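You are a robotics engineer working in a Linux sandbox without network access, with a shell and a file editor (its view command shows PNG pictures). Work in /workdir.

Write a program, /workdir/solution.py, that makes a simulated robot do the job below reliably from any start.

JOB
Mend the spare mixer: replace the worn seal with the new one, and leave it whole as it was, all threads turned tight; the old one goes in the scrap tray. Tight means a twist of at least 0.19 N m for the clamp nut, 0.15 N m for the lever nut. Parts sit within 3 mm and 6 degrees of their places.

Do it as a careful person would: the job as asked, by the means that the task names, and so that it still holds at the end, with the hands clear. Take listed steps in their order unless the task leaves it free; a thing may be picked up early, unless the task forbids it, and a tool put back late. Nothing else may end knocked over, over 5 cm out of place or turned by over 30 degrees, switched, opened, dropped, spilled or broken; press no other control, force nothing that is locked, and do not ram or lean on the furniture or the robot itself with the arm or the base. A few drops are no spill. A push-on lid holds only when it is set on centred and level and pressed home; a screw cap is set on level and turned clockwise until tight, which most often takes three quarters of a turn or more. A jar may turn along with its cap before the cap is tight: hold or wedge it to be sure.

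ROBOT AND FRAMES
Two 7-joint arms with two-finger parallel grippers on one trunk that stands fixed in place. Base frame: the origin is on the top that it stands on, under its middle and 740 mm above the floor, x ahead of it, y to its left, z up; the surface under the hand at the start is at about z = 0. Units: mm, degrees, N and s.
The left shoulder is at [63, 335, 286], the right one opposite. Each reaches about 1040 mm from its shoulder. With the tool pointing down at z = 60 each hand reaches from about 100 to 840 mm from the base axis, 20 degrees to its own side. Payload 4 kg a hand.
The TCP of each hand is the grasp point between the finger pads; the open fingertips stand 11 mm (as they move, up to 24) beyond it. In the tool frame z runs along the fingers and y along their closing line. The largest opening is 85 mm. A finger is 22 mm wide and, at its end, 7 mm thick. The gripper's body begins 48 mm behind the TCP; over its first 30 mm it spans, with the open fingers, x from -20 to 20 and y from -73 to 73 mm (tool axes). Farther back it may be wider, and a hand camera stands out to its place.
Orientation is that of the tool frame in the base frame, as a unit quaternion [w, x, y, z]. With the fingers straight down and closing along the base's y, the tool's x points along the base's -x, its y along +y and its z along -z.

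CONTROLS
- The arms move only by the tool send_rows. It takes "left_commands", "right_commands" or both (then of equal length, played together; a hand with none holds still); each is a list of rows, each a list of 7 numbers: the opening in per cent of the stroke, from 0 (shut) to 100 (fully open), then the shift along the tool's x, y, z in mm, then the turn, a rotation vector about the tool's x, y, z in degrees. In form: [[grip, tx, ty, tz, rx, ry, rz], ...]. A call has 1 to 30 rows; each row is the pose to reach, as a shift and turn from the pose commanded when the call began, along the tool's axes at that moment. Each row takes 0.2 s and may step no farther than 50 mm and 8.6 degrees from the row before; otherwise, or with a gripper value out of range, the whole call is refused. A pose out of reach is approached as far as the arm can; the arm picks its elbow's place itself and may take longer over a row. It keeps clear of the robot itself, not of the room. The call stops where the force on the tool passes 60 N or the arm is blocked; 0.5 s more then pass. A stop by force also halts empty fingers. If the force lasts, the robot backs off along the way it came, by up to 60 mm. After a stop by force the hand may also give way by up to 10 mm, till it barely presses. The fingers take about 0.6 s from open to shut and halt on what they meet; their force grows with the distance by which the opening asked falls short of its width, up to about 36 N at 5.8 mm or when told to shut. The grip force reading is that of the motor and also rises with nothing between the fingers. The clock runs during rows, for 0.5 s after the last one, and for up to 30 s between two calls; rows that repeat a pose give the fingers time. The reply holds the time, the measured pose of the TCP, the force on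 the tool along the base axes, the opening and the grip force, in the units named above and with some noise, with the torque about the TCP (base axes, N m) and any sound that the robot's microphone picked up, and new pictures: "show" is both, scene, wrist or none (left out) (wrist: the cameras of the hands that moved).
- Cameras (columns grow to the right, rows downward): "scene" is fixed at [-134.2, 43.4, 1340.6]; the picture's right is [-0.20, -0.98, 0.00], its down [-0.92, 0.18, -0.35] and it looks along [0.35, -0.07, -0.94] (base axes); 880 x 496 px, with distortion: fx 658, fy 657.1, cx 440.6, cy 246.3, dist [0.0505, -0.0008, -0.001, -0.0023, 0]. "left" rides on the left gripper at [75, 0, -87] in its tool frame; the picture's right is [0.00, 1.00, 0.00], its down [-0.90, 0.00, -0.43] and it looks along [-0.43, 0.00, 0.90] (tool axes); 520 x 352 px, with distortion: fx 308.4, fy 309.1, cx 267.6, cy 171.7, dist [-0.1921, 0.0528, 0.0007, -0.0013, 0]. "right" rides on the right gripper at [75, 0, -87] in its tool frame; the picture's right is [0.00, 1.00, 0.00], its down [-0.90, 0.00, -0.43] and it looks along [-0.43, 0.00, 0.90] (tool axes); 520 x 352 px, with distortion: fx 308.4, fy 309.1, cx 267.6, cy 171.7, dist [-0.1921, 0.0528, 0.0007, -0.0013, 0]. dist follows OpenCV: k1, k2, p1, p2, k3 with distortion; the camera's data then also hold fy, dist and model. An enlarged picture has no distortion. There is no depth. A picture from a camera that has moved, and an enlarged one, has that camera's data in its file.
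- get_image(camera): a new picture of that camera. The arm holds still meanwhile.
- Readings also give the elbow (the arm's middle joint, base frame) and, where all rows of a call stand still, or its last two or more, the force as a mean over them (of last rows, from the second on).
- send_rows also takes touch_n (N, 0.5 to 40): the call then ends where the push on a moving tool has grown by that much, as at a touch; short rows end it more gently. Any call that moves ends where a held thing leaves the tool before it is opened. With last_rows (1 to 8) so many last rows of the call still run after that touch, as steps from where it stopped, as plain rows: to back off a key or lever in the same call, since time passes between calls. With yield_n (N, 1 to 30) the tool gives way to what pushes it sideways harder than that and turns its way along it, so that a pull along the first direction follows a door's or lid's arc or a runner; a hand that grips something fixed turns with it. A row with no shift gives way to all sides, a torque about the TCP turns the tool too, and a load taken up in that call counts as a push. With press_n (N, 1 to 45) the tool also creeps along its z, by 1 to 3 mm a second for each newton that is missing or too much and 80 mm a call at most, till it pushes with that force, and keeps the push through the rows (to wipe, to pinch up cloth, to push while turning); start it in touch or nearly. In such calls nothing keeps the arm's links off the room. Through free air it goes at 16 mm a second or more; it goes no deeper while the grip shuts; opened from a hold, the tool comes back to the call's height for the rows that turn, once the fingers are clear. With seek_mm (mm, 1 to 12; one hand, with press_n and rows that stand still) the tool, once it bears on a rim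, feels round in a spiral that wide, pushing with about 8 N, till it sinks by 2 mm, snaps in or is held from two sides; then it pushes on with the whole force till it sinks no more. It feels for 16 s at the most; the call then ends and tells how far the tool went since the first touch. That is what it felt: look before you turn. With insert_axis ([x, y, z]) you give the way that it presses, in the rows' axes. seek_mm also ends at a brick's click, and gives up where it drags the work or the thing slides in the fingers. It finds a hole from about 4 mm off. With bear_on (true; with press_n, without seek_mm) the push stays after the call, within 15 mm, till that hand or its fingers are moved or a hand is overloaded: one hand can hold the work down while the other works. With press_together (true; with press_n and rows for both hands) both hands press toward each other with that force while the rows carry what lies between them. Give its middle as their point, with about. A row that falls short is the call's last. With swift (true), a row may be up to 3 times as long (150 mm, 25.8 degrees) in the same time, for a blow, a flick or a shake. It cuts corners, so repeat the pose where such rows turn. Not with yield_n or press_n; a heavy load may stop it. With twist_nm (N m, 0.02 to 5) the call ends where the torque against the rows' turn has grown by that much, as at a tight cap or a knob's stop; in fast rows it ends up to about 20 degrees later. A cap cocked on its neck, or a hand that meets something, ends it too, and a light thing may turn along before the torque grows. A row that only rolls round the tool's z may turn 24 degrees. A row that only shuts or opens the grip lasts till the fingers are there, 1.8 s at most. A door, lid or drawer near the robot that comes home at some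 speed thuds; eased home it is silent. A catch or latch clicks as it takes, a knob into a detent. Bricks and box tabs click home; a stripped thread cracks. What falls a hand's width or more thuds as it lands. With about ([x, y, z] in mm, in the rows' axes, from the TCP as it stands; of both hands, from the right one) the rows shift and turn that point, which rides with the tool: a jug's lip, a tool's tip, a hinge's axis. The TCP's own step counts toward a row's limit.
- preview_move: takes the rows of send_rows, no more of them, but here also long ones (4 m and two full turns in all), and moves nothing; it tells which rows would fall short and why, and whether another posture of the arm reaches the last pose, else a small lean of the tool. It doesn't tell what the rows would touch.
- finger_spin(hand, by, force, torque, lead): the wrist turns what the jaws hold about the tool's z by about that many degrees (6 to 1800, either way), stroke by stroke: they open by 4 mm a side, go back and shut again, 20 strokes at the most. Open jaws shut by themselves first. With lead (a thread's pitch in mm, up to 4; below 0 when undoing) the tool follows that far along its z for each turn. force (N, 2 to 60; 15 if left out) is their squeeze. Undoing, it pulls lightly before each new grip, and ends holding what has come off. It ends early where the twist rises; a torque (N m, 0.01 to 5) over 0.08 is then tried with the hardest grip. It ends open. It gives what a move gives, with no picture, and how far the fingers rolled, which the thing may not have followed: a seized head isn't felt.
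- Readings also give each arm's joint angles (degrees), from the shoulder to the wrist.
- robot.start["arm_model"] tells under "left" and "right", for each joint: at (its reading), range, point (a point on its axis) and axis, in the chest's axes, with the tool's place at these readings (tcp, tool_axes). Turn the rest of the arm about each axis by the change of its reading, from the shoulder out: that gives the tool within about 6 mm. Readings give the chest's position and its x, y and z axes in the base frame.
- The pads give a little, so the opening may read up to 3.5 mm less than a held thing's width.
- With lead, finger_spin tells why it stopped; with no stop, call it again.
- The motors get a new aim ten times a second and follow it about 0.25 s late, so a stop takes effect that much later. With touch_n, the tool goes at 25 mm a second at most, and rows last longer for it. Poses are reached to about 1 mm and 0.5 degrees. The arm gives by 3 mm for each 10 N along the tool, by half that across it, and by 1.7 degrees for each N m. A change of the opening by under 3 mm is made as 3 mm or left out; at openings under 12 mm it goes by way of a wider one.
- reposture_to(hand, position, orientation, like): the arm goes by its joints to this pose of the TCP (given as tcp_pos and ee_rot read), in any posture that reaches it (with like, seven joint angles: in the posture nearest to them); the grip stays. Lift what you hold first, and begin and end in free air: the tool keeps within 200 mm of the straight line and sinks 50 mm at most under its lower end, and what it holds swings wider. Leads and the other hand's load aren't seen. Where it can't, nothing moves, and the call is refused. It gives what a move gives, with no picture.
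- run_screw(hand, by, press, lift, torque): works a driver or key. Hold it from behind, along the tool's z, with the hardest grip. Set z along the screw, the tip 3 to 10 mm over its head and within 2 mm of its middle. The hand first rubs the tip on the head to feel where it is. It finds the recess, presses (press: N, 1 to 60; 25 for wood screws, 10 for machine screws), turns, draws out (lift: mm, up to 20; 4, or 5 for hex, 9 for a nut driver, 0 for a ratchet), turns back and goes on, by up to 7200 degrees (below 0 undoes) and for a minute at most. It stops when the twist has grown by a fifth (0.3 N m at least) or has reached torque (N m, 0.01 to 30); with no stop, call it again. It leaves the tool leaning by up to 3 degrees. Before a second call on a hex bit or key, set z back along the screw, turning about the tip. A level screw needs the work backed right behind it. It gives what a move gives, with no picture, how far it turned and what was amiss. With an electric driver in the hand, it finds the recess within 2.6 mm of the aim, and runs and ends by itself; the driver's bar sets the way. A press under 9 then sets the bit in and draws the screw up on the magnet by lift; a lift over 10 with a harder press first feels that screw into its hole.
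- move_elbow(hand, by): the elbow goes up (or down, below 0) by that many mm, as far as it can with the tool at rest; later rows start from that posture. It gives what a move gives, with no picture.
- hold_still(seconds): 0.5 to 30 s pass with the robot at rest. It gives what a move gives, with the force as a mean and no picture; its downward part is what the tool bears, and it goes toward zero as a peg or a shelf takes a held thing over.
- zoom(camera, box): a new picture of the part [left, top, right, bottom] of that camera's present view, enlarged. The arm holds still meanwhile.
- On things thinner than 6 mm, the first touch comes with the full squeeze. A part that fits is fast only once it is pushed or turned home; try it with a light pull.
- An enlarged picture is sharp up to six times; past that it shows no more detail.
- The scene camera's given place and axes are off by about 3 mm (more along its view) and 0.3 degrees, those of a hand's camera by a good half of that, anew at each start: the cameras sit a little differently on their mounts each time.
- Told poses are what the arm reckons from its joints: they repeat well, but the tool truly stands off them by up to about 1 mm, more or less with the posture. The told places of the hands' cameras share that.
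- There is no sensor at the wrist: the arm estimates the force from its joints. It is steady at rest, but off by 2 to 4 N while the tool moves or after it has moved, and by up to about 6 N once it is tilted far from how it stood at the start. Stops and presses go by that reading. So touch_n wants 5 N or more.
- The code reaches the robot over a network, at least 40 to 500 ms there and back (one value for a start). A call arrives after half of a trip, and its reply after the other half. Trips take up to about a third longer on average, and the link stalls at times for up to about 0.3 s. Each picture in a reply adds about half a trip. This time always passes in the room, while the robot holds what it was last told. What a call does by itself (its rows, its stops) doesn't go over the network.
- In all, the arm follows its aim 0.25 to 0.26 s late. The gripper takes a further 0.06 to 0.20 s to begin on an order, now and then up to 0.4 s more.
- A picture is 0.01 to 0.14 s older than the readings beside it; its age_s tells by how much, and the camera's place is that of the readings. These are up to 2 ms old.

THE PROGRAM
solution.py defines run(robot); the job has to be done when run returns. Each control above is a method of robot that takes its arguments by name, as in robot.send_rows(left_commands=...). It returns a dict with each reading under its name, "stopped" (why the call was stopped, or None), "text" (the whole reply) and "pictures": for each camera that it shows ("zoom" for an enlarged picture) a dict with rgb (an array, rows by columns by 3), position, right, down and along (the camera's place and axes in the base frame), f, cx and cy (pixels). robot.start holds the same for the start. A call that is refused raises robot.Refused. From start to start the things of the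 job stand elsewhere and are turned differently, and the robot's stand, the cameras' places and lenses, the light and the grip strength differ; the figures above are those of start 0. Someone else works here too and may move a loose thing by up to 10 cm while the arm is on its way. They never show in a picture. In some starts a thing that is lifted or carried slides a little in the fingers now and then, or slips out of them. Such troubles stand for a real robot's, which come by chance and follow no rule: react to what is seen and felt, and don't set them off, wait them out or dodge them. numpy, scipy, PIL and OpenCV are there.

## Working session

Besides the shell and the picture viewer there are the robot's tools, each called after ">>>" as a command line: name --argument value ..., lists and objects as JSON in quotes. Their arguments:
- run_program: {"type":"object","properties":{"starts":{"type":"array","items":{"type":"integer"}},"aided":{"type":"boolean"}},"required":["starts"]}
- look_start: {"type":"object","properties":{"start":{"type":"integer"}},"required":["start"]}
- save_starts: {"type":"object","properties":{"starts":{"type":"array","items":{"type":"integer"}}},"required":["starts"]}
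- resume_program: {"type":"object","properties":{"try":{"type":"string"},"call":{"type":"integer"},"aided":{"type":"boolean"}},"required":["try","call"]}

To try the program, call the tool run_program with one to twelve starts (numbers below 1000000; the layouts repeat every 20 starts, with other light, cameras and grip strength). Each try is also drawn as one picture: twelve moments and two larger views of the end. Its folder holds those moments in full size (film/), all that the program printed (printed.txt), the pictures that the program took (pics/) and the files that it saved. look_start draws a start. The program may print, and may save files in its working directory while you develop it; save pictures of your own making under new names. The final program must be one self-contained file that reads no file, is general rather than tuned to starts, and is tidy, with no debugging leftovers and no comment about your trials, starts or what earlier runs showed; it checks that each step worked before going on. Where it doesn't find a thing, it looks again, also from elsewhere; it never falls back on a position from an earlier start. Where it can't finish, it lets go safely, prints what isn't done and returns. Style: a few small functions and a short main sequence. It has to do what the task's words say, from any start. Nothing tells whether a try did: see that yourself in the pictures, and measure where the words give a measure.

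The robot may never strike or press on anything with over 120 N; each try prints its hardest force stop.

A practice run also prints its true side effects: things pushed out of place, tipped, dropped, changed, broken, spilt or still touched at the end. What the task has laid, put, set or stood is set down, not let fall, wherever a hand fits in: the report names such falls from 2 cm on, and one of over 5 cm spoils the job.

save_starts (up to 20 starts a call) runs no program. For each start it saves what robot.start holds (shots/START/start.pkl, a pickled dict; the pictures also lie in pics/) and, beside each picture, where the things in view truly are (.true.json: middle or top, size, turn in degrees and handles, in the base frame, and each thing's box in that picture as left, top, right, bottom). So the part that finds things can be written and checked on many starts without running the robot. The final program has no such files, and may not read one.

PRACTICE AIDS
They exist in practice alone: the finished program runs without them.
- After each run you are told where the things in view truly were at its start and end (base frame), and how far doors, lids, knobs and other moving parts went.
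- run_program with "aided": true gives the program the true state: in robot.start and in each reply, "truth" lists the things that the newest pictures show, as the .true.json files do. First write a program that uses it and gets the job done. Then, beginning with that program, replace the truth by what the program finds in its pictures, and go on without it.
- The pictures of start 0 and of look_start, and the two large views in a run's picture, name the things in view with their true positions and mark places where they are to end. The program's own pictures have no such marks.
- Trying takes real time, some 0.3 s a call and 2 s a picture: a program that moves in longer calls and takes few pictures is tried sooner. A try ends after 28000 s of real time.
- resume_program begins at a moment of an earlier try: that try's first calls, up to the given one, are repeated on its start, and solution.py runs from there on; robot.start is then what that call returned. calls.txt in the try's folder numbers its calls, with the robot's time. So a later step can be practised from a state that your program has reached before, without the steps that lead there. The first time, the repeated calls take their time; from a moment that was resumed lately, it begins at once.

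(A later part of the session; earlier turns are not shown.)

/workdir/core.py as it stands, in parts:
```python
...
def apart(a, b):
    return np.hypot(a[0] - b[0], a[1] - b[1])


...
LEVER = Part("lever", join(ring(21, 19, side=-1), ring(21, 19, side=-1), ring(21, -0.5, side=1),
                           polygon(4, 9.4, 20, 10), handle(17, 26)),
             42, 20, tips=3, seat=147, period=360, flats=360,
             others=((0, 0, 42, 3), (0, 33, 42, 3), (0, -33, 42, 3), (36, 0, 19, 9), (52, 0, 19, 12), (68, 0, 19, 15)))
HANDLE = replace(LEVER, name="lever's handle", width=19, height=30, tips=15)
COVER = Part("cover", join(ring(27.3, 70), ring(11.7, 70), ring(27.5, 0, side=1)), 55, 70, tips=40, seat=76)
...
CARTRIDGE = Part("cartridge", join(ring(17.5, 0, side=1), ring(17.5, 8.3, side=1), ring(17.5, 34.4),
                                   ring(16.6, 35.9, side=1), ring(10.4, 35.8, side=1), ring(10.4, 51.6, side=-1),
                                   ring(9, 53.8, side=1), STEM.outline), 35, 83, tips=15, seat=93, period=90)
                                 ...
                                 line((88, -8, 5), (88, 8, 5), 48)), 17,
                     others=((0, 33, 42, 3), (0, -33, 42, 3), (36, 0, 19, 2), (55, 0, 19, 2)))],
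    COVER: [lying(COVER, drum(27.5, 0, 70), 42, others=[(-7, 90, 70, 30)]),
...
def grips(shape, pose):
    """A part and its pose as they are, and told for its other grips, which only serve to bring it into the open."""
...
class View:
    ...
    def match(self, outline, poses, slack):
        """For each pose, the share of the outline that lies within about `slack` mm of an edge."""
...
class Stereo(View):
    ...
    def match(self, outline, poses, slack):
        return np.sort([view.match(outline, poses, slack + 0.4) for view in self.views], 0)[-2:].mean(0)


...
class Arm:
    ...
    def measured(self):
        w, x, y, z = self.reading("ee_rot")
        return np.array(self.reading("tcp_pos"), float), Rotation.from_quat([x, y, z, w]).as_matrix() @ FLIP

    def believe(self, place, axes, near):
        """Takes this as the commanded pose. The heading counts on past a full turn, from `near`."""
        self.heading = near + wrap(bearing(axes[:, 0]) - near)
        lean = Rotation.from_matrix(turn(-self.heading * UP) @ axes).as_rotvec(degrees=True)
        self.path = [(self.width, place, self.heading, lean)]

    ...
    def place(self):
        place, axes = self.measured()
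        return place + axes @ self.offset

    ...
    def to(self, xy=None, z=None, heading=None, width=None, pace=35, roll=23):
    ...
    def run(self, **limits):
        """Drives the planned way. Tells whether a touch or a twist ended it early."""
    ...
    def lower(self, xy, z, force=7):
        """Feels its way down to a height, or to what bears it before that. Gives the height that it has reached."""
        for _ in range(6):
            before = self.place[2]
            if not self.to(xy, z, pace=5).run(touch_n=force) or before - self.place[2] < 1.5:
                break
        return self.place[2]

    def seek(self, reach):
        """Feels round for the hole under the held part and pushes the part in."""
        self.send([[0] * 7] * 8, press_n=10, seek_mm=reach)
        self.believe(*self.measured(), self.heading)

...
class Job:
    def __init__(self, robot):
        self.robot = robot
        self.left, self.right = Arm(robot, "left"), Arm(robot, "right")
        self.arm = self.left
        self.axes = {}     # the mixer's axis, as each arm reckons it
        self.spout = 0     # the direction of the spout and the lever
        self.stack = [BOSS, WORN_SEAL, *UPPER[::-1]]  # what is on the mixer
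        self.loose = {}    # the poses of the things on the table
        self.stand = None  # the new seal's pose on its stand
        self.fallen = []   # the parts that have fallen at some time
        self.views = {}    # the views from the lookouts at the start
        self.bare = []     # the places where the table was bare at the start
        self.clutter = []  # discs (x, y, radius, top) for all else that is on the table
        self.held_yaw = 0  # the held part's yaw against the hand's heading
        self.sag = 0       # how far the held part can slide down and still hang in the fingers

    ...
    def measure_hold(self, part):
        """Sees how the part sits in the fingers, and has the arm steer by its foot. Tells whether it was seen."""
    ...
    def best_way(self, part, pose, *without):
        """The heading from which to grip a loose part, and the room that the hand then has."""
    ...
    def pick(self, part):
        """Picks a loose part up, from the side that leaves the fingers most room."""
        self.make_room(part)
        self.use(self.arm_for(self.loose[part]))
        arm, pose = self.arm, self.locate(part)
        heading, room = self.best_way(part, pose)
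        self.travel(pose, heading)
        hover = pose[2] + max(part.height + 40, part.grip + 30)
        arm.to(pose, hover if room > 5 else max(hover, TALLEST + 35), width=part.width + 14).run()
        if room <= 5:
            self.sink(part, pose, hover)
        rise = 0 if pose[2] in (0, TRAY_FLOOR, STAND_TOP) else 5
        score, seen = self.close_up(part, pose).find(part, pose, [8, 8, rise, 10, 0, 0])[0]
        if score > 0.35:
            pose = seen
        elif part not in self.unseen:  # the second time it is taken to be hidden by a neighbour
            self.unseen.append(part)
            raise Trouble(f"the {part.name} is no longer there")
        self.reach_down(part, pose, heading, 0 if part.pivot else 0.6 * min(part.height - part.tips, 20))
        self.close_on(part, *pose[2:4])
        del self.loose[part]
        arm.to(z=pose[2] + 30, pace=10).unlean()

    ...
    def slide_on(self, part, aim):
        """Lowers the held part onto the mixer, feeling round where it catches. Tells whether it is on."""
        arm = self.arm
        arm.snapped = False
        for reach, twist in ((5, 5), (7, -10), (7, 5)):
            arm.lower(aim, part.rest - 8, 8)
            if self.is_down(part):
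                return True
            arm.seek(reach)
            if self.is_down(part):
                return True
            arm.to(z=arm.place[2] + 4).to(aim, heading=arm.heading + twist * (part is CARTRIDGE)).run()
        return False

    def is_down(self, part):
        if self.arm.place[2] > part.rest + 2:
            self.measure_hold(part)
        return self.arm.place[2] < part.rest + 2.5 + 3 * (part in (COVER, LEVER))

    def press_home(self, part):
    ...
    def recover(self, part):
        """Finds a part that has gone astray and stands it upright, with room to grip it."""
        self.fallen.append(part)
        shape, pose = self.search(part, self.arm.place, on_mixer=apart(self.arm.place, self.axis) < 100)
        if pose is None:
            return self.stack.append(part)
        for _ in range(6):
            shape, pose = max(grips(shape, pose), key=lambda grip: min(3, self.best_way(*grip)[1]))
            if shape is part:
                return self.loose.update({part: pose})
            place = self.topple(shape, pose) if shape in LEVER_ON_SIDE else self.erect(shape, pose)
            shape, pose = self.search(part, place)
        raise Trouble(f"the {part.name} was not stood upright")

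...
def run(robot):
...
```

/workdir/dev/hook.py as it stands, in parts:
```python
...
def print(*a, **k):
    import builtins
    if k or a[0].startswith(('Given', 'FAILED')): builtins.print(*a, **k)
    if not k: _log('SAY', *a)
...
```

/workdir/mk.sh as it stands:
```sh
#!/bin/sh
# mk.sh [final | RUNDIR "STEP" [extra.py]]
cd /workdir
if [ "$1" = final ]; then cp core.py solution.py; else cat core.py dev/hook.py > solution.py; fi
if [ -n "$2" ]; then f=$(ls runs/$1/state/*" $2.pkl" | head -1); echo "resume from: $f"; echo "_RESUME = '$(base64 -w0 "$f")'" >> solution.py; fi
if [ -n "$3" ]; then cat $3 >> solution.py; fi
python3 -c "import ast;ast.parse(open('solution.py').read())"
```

```bash
cd /workdir; python3 - <<'E'
s=open('core.py').read()
def sub(a,b,n=1):
    global s
    assert s.count(a)==n,(a,s.count(a))
    s=s.replace(a,b)
sub("others=((0, 0, 42, 3), (0, 33, 42, 3), (0, -33, 42, 3), (36, 0, 19, 9), (52, 0, 19, 12), (68, 0, 19, 15)))",
    "others=[*((0, angle, 42, 3) for angle in (0, 33, -33)), *((x, 0, 19, 4 + x / 6) for x in (36, 50, 64))])")
sub("others=((0, 33, 42, 3), (0, -33, 42, 3), (36, 0, 19, 2), (55, 0, 19, 2)))],","others=[(0, 33, 42, 3), (0, -33, 42, 3), (36, 0, 19, 2), (55, 0, 19, 2)])],")
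sub('''        elif part not in self.unseen:  # the second time it is taken to be hidden by a neighbour
            self.unseen.append(part)''','''        elif part.name not in self.unseen:  # the second time it is taken to be hidden by a neighbour
            self.unseen.append(part.name)''')
sub('''        self.views = {}    # the views''','''        self.unseen = []   # the names of the parts that once did not show under the hand
        self.views = {}    # the views''')
sub('''        for _ in range(6):
            shape, pose = max(grips(shape, pose), key=lambda grip: min(3, self.best_way(*grip)[1]))
            if shape is part:''','''        shape, pose = max(grips(shape, pose), key=lambda grip: min(3, self.best_way(*grip)[1]))
        for _ in range(6):
            if shape is part:''')
sub('''            arm.lower(aim, part.rest - 8, 8)
            if self.is_down(part):
                return True
            arm.seek(reach)
            if self.is_down(part):
                return True
            arm.to(z=arm.place[2] + 4).to(aim, heading=arm.heading + twist * (part is CARTRIDGE)).run()
        return False

    def is_down(self, part):
        if self.arm.place[2] > part.rest + 2:
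            self.measure_hold(part)
        return self.arm.place[2] < part.rest + 2.5 + 3 * (part in (COVER, LEVER))
''','''            caught = arm.lower(aim, part.rest - 8, 8)
            if self.is_down(part, aim):
                return True
            arm.seek(reach)
            if self.is_down(part, aim):
                return True
            arm.to(z=max(caught, arm.place[2]) + 4).run()
            arm.believe(*arm.measured(), arm.heading)
            arm.to(aim, heading=arm.heading + twist * (part is CARTRIDGE)).run()
        return False

    def is_down(self, part, aim):
        """Whether the held part has sunk into its place, not beside it."""
        arm = self.arm
        if arm.place[2] > part.rest + 2 or apart(arm.place, aim) > 5:
            self.measure_hold(part)
        return arm.place[2] < part.rest + 2.5 + 3 * (part in (COVER, LEVER)) and apart(arm.place, aim) < 7
''')
open('core.py','w').write(s)
E
awk 'length>120' core.py; grep -n "other\b" dev/*.py | grep -v core_0 | head; cd dev; for i in 1 2 3 4; do timeout 500 python3 mock.py $i; done; tail -3 /tmp/mock/log.txt; cat mock.py | head -70
```

```text
dev/cart.py:25:    maps.setdefault('hold' if k['who']=='measure_hold' else 'other',[]).append(M)
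  FIND 702 inspect lever [0.8] [ 279. -120.  147.  180.    0.    0.]  0.0s
[703] t=1106.6 withdraw l  p=[279.0, -120.0, 320.0] F=[0, 0, 0] Mz=0 w=85.0 gf=0 j=[0, 20, 0, 0, 0, 60, 0] 
END 1106.6 {'lever nut': None, 'lever': None, 'cover': None, 'clamp nut': None, 'thrust ring': None, 'cartridge': None, 'new seal': None, 'worn seal': None}
"""smoke test: ideal robot, vision stubbed. python3 mock.py [seed]"""
import sys,os,pickle,runpy,glob,numpy as np
from scipy.spatial.transform import Rotation as R
os.makedirs('/tmp/mock',exist_ok=True);os.chdir('/tmp/mock');os.system('rm -rf log.txt rec state')
G=runpy.run_path('/workdir/solution.py');G=G['run'].__globals__
rng=np.random.default_rng(int(sys.argv[1]) if len(sys.argv)>1 else 0)
start=pickle.load(open(sorted(glob.glob('/workdir/shots/0/start.pkl'))[0],'rb'))
def frames():
    f=sys._getframe()
    while f: yield f; f=f.f_back
def ctx(name): return next((f for f in frames() if f.f_code.co_name==name),None)
class Refused(Exception): pass
class Robot:
    Refused=Refused
    def __init__(s):
        s.start=start;s.w={'left':85,'right':85};s.t=0
        s.p={h:np.array(start[h+'_tcp_pos'],float) for h in s.w};s.R={h:R.from_quat(np.roll(start[h+'_ee_rot'],-1)) for h in s.w}
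    def reply(s,stopped=None,text='',**k):
        r=dict(stopped=stopped,text=text,time_s=round(s.t,1),**k)
        for h in s.w: r.update({h+'_tcp_pos':s.p[h].round(1).tolist(),h+'_ee_rot':np.roll(s.R[h].as_quat(),1).tolist(),h+'_opening':s.w[h],h+'_ft_force':[0,0,0],h+'_moment':[0,0,0],h+'_finger_force':0,h+'_joint angles':[0,20,0,0,0,60,0]})
        return r
    def send_rows(s,left_commands=None,right_commands=None,show=None,**k):
        h='left' if left_commands else 'right';rows=np.array(left_commands or right_commands,float);assert 1<=len(rows)<=30
        last=np.zeros(7)
        for row in rows:
            d=np.linalg.norm(row[1:4]-last[1:4]);a=np.degrees((R.from_rotvec(row[4:],degrees=True)*R.from_rotvec(last[4:],degrees=True).inv()).magnitude())
            assert 0<=row[0]<=100.001 and d<=50 and (a<=8.6 or a<=24 and abs(row[4:6]-last[4:6]).max()<1e-6),(row,last);last=row
        s.p[h]=s.p[h]+s.R[h].apply(last[1:4]);s.R[h]=s.R[h]*R.from_rotvec(last[4:],degrees=True);s.t+=0.2*len(rows)+0.6
        f=ctx('close_on');s.w[h]=last[0]*0.85 or (f.f_locals['part'].width-1 if f else s.w[h])
        return s.reply(text='heard: snap' if ctx('press_home') else '')
    def reposture_to(s,hand,position,orientation,like):
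        s.p[hand]=np.array(position);s.R[hand]=R.from_quat(np.roll(orientation,-1));s.t+=5;return s.reply()
    def finger_spin(s,**k): return s.reply('torque asked')
    def get_image(s,camera): return s.reply(pictures={camera:start['pictures'][camera]})
    def zoom(s,camera,box): return s.reply(pictures={'zoom':start['pictures'][camera]})
def find(self,part,guess,reach,tries=3):
    pose=np.array(guess,float);sc=0.8
    if ctx('survey') and reach[0]>100: pose[:2]={'mixer':(279,-120),'new seal':(215,46),'scrap tray':(349,111)}[part.name]
    if ctx('survey') and part.name=='lever': pose[3]=180
    if ctx('sight_on_table'): sc=rng.uniform(0.3,0.75 if part.fallen else 0.85);pose[3]=rng.uniform(-180,180)
    if ctx('sight_on_mixer'): sc=rng.uniform(0.2,0.65);pose[4:]=rng.uniform(-1,1,2)*reach[4]
    if ctx('measure_hold') and reach[5]: pose[4:]=rng.normal(0,[0.2,2])
    return [(sc,pose)]
G['_find' if '_find' in G else 'x']=find
if '_find' not in G or G['_find'] is not find or 'x' in G: G['View'].find=find
G['_changes' if '_changes' in G else 'changes']=lambda *a:[np.array([rng.uniform(150,400),rng.uniform(-100,300),0])][:rng.integers(0,4)]
sys.path[:0]=['/workdir/dev'];from st import state
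j=state('022_start100',1);G['bare_table']=lambda v:(j['bare'],np.array(j['clutter']))
if '_SCALE' in G: G['_S']['rng']=rng
G['run'](Robot())
```

```bash
cd /workdir; python3 - <<'E'
# how far from the aim do parts end when they are really on?
import glob,re,numpy as np
from collections import defaultdict
D=defaultdict(list)
for f in sorted(glob.glob('runs/0[34]*/log.txt')):
    part=None;aim=None;last=None;seek=False
    for l in open(f):
        m=re.match(r'== put_on (.*) call',l)
        if m: part=m[1];aim=None;seek=False
        m=re.match(r'\[\d+\] t=\S+ (\w+) . (.*)p=\[([-\d.]+), ([-\d.]+), ([-\d.]+)\]',l)
        if not m or not part: continue
        p=np.array([float(m[i]) for i in (3,4,5)])
        if m[1]=='put_on': aim=p
        elif m[1]=='slide_on': last=p; seek|='seek' in m[2]
        elif m[1] in('release','screw_on') and last is not None and aim is not None:
            D[part].append((np.hypot(*(last-aim)[:2]),seek,f[5:17])); part=None;last=None
for k,v in D.items(): print(k,len(v),sum(s for _,s,_ in v),[(round(a,1),f) for a,s,f in sorted(v)[-3:]])
E
```

```text
new seal t=501.1 1 0 [(np.float64(0.3), '030_start241')]
cartridge t=545.3 1 0 [(np.float64(0.4), '030_start241')]
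thrust ring t=578.5 1 0 [(np.float64(0.7), '030_start241')]
clamp nut t=616.3 1 0 [(np.float64(1.3), '030_start241')]
cover t=733.1 1 0 [(np.float64(0.5), '030_start241')]
lever t=776.6 1 0 [(np.float64(0.8), '030_start241')]
lever nut t=809.2 1 0 [(np.float64(0.6), '030_start241')]
new seal t=622.2 1 0 [(np.float64(0.4), '030_start242')]
cartridge t=669.9 1 1 [(np.float64(2.8), '030_start242')]
thrust ring t=706.7 1 0 [(np.float64(1.0), '030_start242')]
clamp nut t=743.4 1 0 [(np.float64(1.8), '030_start242')]
cover t=849.4 1 0 [(np.float64(1.1), '030_start242')]
lever t=888.8 1 0 [(np.float64(0.1), '030_start242')]
lever nut t=918.8 1 0 [(np.float64(0.8), '030_start242')]
new seal t=481.4 1 0 [(np.float64(0.4), '030_start243')]
cartridge t=521.1 1 0 [(np.float64(0.8), '030_start243')]
thrust ring t=560.0 1 0 [(np.float64(0.7), '030_start243')]
clamp nut t=817.1 1 0 [(np.float64(1.9), '030_start243')]
new seal t=528.8 1 1 [(np.float64(1.5), '030_start244')]
cartridge t=571.0 1 0 [(np.float64(1.0), '030_start244')]
thrust ring t=601.4 1 0 [(np.float64(0.6), '030_start244')]
clamp nut t=634.6 1 0 [(np.float64(2.4), '030_start244')]
cover t=744.0 1 0 [(np.float64(1.4), '030_start244')]
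lever t=785.4 1 0 [(np.float64(0.8), '030_start244')]
lever nut t=815.3 1 0 [(np.float64(0.9), '030_start244')]
new seal t=631.4 1 0 [(np.float64(0.8), '030_start245')]
cartridge t=735.3 1 1 [(np.float64(3.7), '030_start245')]
cartridge t=830.4 1 0 [(np.float64(0.2), '030_start245')]
thrust ring t=871.8 1 0 [(np.float64(0.2), '030_start245')]
clamp nut t=905.5 1 0 [(np.float64(0.9), '030_start245')]
cover t=1014.7 1 0 [(np.float64(0.9), '030_start245')]
lever t=1054.3 1 0 [(np.float64(1.3), '030_start245')]
lever nut t=1343.4 1 0 [(np.float64(0.6), '030_start245')]
new seal t=1009.8 1 0 [(np.float64(1.1), '030_start246')]
cartridge t=1043.4 1 0 [(np.float64(0.7), '030_start246')]
thrust ring t=1074.7 1 0 [(np.float64(1.1), '030_start246')]
clamp nut t=1158.8 1 0 [(np.float64(0.9), '030_start246')]
cover t=1264.0 1 0 [(np.float64(1.5), '030_start246')]
lever t=1376.5 1 0 [(np.float64(0.7), '030_start246')]
lever nut t=1405.7 1 0 [(np.float64(0.4), '030_start246')]
new seal t=491.5 1 0 [(np.float64(1.3), '030_start249')]
cartridge t=522.4 1 1 [(np.float64(3.5), '030_start249')]
thrust ring t=562.1 1 0 [(np.float64(0.7), '030_start249')]
clamp nut t=594.0 1 0 [(np.float64(2.0), '030_start249')]
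cover t=703.4 1 0 [(np.float64(0.6), '030_start249')]
lever t=744.4 1 0 [(np.float64(0.5), '030_start249')]
lever nut t=772.8 1 0 [(np.float64(0.9), '030_start249')]
new seal t=429.4 1 0 [(np.float64(0.6), '035_start310')]
cartridge t=458.8 1 1 [(np.float64(0.5), '035_start310')]
thrust ring t=507.1 1 0 [(np.float64(1.3), '035_start310')]
clamp nut t=537.1 1 1 [(np.float64(2.1), '035_start310')]
cover t=651.3 1 0 [(np.float64(0.8), '035_start310')]
lever t=689.9 1 0 [(np.float64(0.8), '035_start310')]
lever nut t=718.3 1 0 [(np.float64(0.4), '035_start310')]
new seal t=393.3 1 0 [(np.float64(1.4), '035_start311')]
cartridge t=422.2 1 0 [(np.float64(0.2), '035_start311')]
thrust ring t=453.3 1 0 [(np.float64(0.4), '035_start311')]
clamp nut t=483.5 1 0 [(np.float64(0.8), '035_start311')]
cover t=584.1 1 0 [(np.float64(0.9), '035_start311')]
lever t=621.0 1 0 [(np.float64(1.8), '035_start311')]
lever nut t=657.9 1 0 [(np.float64(1.4), '035_start311')]
new seal t=381.9 1 1 [(np.float64(1.5), '035_start312')]
cartridge t=413.8 1 0 [(np.float64(0.2), '035_start312')]
thrust ring t=440.6 1 0 [(np.float64(0.4), '035_start312')]
clamp nut t=468.0 1 0 [(np.float64(0.4), '035_start312')]
cover t=568.0 1 0 [(np.float64(0.4), '035_start312')]
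lever t=602.7 1 1 [(np.float64(4.0), '035_start312')]
lever nut t=638.3 1 0 [(np.float64(0.7), '035_start312')]
new seal t=426.4 1 0 [(np.float64(1.2), '035_start313')]
cartridge t=457.1 1 1 [(np.float64(1.1), '035_start313')]
thrust ring t=504.8 1 0 [(np.float64(0.7), '035_start313')]
clamp nut t=540.9 1 0 [(np.float64(1.3), '035_start313')]
cover t=649.3 1 0 [(np.float64(0.8), '035_start313')]
lever t=691.5 1 0 [(np.float64(0.4), '035_start313')]
lever nut t=722.8 1 0 [(np.float64(1.2), '035_start313')]
new seal t=420.1 1 0 [(np.float64(1.1), '035_start314')]
cartridge t=453.8 1 1 [(np.float64(0.2), '035_start314')]
thrust ring t=492.3 1 0 [(np.float64(0.9), '035_start314')]
clamp nut t=526.7 1 0 [(np.float64(1.3), '035_start314')]
cover t=637.1 1 0 [(np.float64(0.4), '035_start314')]
lever t=677.0 1 0 [(np.float64(0.4), '035_start314')]
lever nut t=705.7 1 0 [(np.float64(0.9), '035_start314')]
new seal t=439.9 1 1 [(np.float64(1.5), '035_start315')]
cartridge t=477.2 1 1 [(np.float64(0.6), '035_start315')]
thrust ring t=521.0 1 0 [(np.float64(0.7), '035_start315')]
clamp nut t=554.8 1 0 [(np.float64(0.8), '035_start315')]
cover t=670.2 1 0 [(np.float64(0.5), '035_start315')]
lever t=712.1 1 0 [(np.float64(0.4), '035_start315')]
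lever nut t=742.6 1 0 [(np.float64(0.7), '035_start315')]
new seal t=438.3 1 0 [(np.float64(0.7), '035_start316')]
cartridge t=471.9 1 0 [(np.float64(0.2), '035_start316')]
thrust ring t=505.8 1 0 [(np.float64(0.4), '035_start316')]
clamp nut t=540.1 1 0 [(np.float64(0.8), '035_start316')]
cover t=648.4 1 0 [(np.float64(0.1), '035_start316')]
lever t=692.5 1 0 [(np.float64(1.0), '035_start316')]
lever nut t=723.7 1 0 [(np.float64(0.8), '035_start316')]
new seal t=451.4 1 1 [(np.float64(0.8), '035_start317')]
cartridge t=486.2 1 1 [(np.float64(1.2), '035_start317')]
thrust ring t=537.3 1 0 [(np.float64(1.6), '035_start317')]
clamp nut t=570.0 1 0 [(np.float64(0.3), '035_start317')]
cover t=682.0 1 0 [(np.float64(0.4), '035_start317')]
lever t=723.9 1 0 [(np.float64(1.0), '035_start317')]
lever nut t=752.7 1 0 [(np.float64(0.4), '035_start317')]
new seal t=397.0 1 0 [(np.float64(1.1), '035_start318')]
cartridge t=428.9 1 0 [(np.float64(0.2), '035_start318')]
thrust ring t=458.2 1 0 [(np.float64(0.4), '035_start318')]
clamp nut t=491.2 1 0 [(np.float64(0.7), '035_start318')]
cover t=593.1 1 0 [(np.float64(0.9), '035_start318')]
lever t=632.1 1 0 [(np.float64(0.9), '035_start318')]
lever nut t=661.0 1 0 [(np.float64(0.6), '035_start318')]
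new seal t=400.6 1 0 [(np.float64(0.6), '035_start319')]
cartridge t=428.8 1 1 [(np.float64(1.1), '035_start319')]
thrust ring t=465.6 1 0 [(np.float64(0.6), '035_start319')]
clamp nut t=496.4 1 0 [(np.float64(1.3), '035_start319')]
cover t=596.1 1 0 [(np.float64(0.3), '035_start319')]
lever t=630.8 1 0 [(np.float64(1.0), '035_start319')]
lever nut t=656.2 1 0 [(np.float64(0.6), '035_start319')]
new seal t=414.4 1 0 [(np.float64(0.3), '036_start320')]
cartridge t=444.4 1 0 [(np.float64(0.7), '036_start320')]
thrust ring t=477.4 1 0 [(np.float64(1.5), '036_start320')]
clamp nut t=510.8 1 0 [(np.float64(0.5), '036_start320')]
cover t=615.3 1 0 [(np.float64(0.6), '036_start320')]
lever t=659.8 1 0 [(np.float64(1.7), '036_start320')]
lever nut t=687.8 1 0 [(np.float64(0.5), '036_start320')]
new seal t=446.0 1 0 [(np.float64(0.5), '036_start321')]
cartridge t=489.4 1 0 [(np.float64(0.2), '036_start321')]
thrust ring t=521.6 1 0 [(np.float64(0.6), '036_start321')]
clamp nut t=557.4 1 0 [(np.float64(1.5), '036_start321')]
cover t=669.1 1 0 [(np.float64(1.6), '036_start321')]
lever t=713.6 1 1 [(np.float64(1.2), '036_start321')]
lever t=822.4 1 0 [(np.float64(0.7), '036_start321')]
lever nut t=855.3 1 1 [(np.float64(3.6), '036_start321')]
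new seal t=453.6 1 0 [(np.float64(1.0), '036_start322')]
cartridge t=496.8 1 0 [(np.float64(0.6), '036_start322')]
thrust ring t=523.7 1 0 [(np.float64(0.4), '036_start322')]
clamp nut t=553.9 1 0 [(np.float64(1.1), '036_start322')]
cover t=661.0 1 0 [(np.float64(0.1), '036_start322')]
lever t=698.0 1 0 [(np.float64(0.7), '036_start322')]
lever nut t=725.3 1 0 [(np.float64(1.1), '036_start322')]
new seal t=417.9 1 0 [(np.float64(0.6), '036_start323')]
cartridge t=446.9 1 1 [(np.float64(3.6), '036_start323')]
thrust ring t=495.5 1 0 [(np.float64(0.3), '036_start323')]
clamp nut t=527.3 1 0 [(np.float64(1.7), '036_start323')]
cover t=636.3 1 0 [(np.float64(0.2), '036_start323')]
lever t=673.8 1 0 [(np.float64(0.6), '036_start323')]
lever nut t=700.5 1 1 [(np.float64(2.3), '036_start323')]
new seal t=457.6 1 0 [(np.float64(0.8), '036_start324')]
cartridge t=492.6 1 0 [(np.float64(0.0), '036_start324')]
thrust ring t=527.7 1 0 [(np.float64(1.5), '036_start324')]
clamp nut t=566.0 2 0 [(np.float64(0.5), '036_start324'), (np.float64(0.9), '036_start326')]
cover t=718.2 1 0 [(np.float64(0.7), '036_start324')]
lever t=766.4 1 0 [(np.float64(0.6), '036_start324')]
lever nut t=799.4 1 0 [(np.float64(0.9), '036_start324')]
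new seal t=397.1 1 1 [(np.float64(1.7), '036_start325')]
cartridge t=445.4 1 0 [(np.float64(1.5), '036_start325')]
thrust ring t=472.4 1 0 [(np.float64(0.7), '036_start325')]
clamp nut t=500.3 1 0 [(np.float64(1.4), '036_start325')]
cover t=602.4 1 0 [(np.float64(0.5), '036_start325')]
lever t=640.0 1 0 [(np.float64(1.2), '036_start325')]
lever nut t=666.4 1 0 [(np.float64(1.0), '036_start325')]
new seal t=442.8 1 1 [(np.float64(2.2), '036_start326')]
cartridge t=497.0 1 0 [(np.float64(0.6), '036_start326')]
thrust ring t=530.5 1 0 [(np.float64(0.7), '036_start326')]
cover t=686.1 1 0 [(np.float64(0.7), '036_start326')]
lever t=727.9 1 0 [(np.float64(1.2), '036_start326')]
lever nut t=760.4 1 0 [(np.float64(0.9), '036_start326')]
new seal t=572.4 1 1 [(np.float64(1.8), '036_start327')]
cartridge t=611.2 1 0 [(np.float64(0.6), '036_start327')]
thrust ring t=645.0 1 0 [(np.float64(1.2), '036_start327')]
clamp nut t=678.8 1 0 [(np.float64(0.4), '036_start327')]
cover t=795.0 1 0 [(np.float64(0.6), '036_start327')]
lever t=836.6 1 0 [(np.float64(0.6), '036_start327')]
lever nut t=868.0 1 0 [(np.float64(0.4), '036_start327')]
new seal t=1015.0 1 0 [(np.float64(0.5), '040_start345')]
cartridge t=1159.3 1 1 [(np.float64(2.6), '040_start345')]
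thrust ring t=1204.4 1 0 [(np.float64(1.1), '040_start345')]
clamp nut t=1239.9 1 0 [(np.float64(1.9), '040_start345')]
cover t=1360.5 1 0 [(np.float64(0.9), '040_start345')]
lever t=1409.9 1 0 [(np.float64(0.4), '040_start345')]
lever nut t=1443.3 1 0 [(np.float64(0.7), '040_start345')]
new seal t=599.1 1 1 [(np.float64(1.0), '040_start347')]
cartridge t=641.9 1 1 [(np.float64(16.6), '040_start347')]
cartridge t=1548.0 1 1 [(np.float64(14.3), '040_start347')]
new seal t=800.9 1 1 [(np.float64(1.3), '040_start349')]
cartridge t=840.7 1 0 [(np.float64(0.4), '040_start349')]
thrust ring t=906.9 1 0 [(np.float64(0.3), '040_start349')]
clamp nut t=975.7 1 0 [(np.float64(2.8), '040_start349')]
cover t=1085.9 1 0 [(np.float64(1.0), '040_start349')]
lever t=1183.0 1 0 [(np.float64(0.1), '040_start349')]
lever nut t=1379.4 1 0 [(np.float64(0.3), '040_start349')]
new seal t=615.7 1 0 [(np.float64(0.6), '040_start350')]
cartridge t=647.2 1 1 [(np.float64(1.5), '040_start350')]
thrust ring t=745.8 1 0 [(np.float64(0.8), '040_start350')]
clamp nut t=1227.6 1 0 [(np.float64(1.1), '040_start350')]
cover t=1335.9 1 0 [(np.float64(1.0), '040_start350')]
lever t=1433.8 1 0 [(np.float64(0.6), '040_start350')]
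lever nut t=1491.4 1 0 [(np.float64(0.6), '040_start350')]
new seal t=738.6 1 0 [(np.float64(0.2), '040_start352')]
cartridge t=1020.9 1 0 [(np.float64(0.2), '040_start352')]
thrust ring t=1086.8 1 0 [(np.float64(0.1), '040_start352')]
clamp nut t=1119.2 1 0 [(np.float64(3.1), '040_start352')]
cover t=1226.2 1 0 [(np.float64(0.1), '040_start352')]
lever t=1265.2 1 0 [(np.float64(0.6), '040_start352')]
lever nut t=1323.4 1 1 [(np.float64(1.7), '040_start352')]
new seal t=883.5 1 1 [(np.float64(2.1), '040_start355')]
cartridge t=929.1 1 1 [(np.float64(1.9), '040_start355')]
cartridge t=1048.5 1 1 [(np.float64(0.9), '040_start355')]
thrust ring t=1411.3 1 1 [(np.float64(2.6), '040_start355')]
thrust ring t=1517.9 1 1 [(np.float64(2.0), '040_start355')]
thrust ring t=1626.2 1 1 [(np.float64(2.9), '040_start355')]
thrust ring t=1732.8 1 1 [(np.float64(3.7), '040_start355')]
thrust ring t=1839.3 1 1 [(np.float64(2.4), '040_start355')]
new seal t=1163.5 1 0 [(np.float64(0.4), '040_start359')]
cartridge t=1194.6 1 0 [(np.float64(0.9), '040_start359')]
thrust ring t=1255.1 1 0 [(np.float64(1.1), '040_start359')]
clamp nut t=1285.0 1 0 [(np.float64(0.9), '040_start359')]
cover t=1393.2 1 0 [(np.float64(0.8), '040_start359')]
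lever t=1485.2 1 0 [(np.float64(1.0), '040_start359')]
lever nut t=1514.5 1 0 [(np.float64(0.5), '040_start359')]
```

```bash
cd /workdir; ./mk.sh "" "" dev/x_drop.py; cd dev; for i in 1 2 3 4 5 6; do timeout 200 python3 mock.py $i; tail -1 /tmp/mock/log.txt | cut -c1-60; done
```

```text
END 1299.8 {'lever nut': None, 'lever': None, 'cover': None,
END 1504.6 {'lever nut': None, 'lever': None, 'cover': None,
END 1107.4 {'lever nut': None, 'lever': None, 'cover': None,
END 1145.4 {'lever nut': None, 'lever': None, 'cover': None,
END 1577.6 {'lever nut': None, 'lever': None, 'cover': None,
END 962.4 {'lever nut': None, 'lever': None, 'cover': None, 
```

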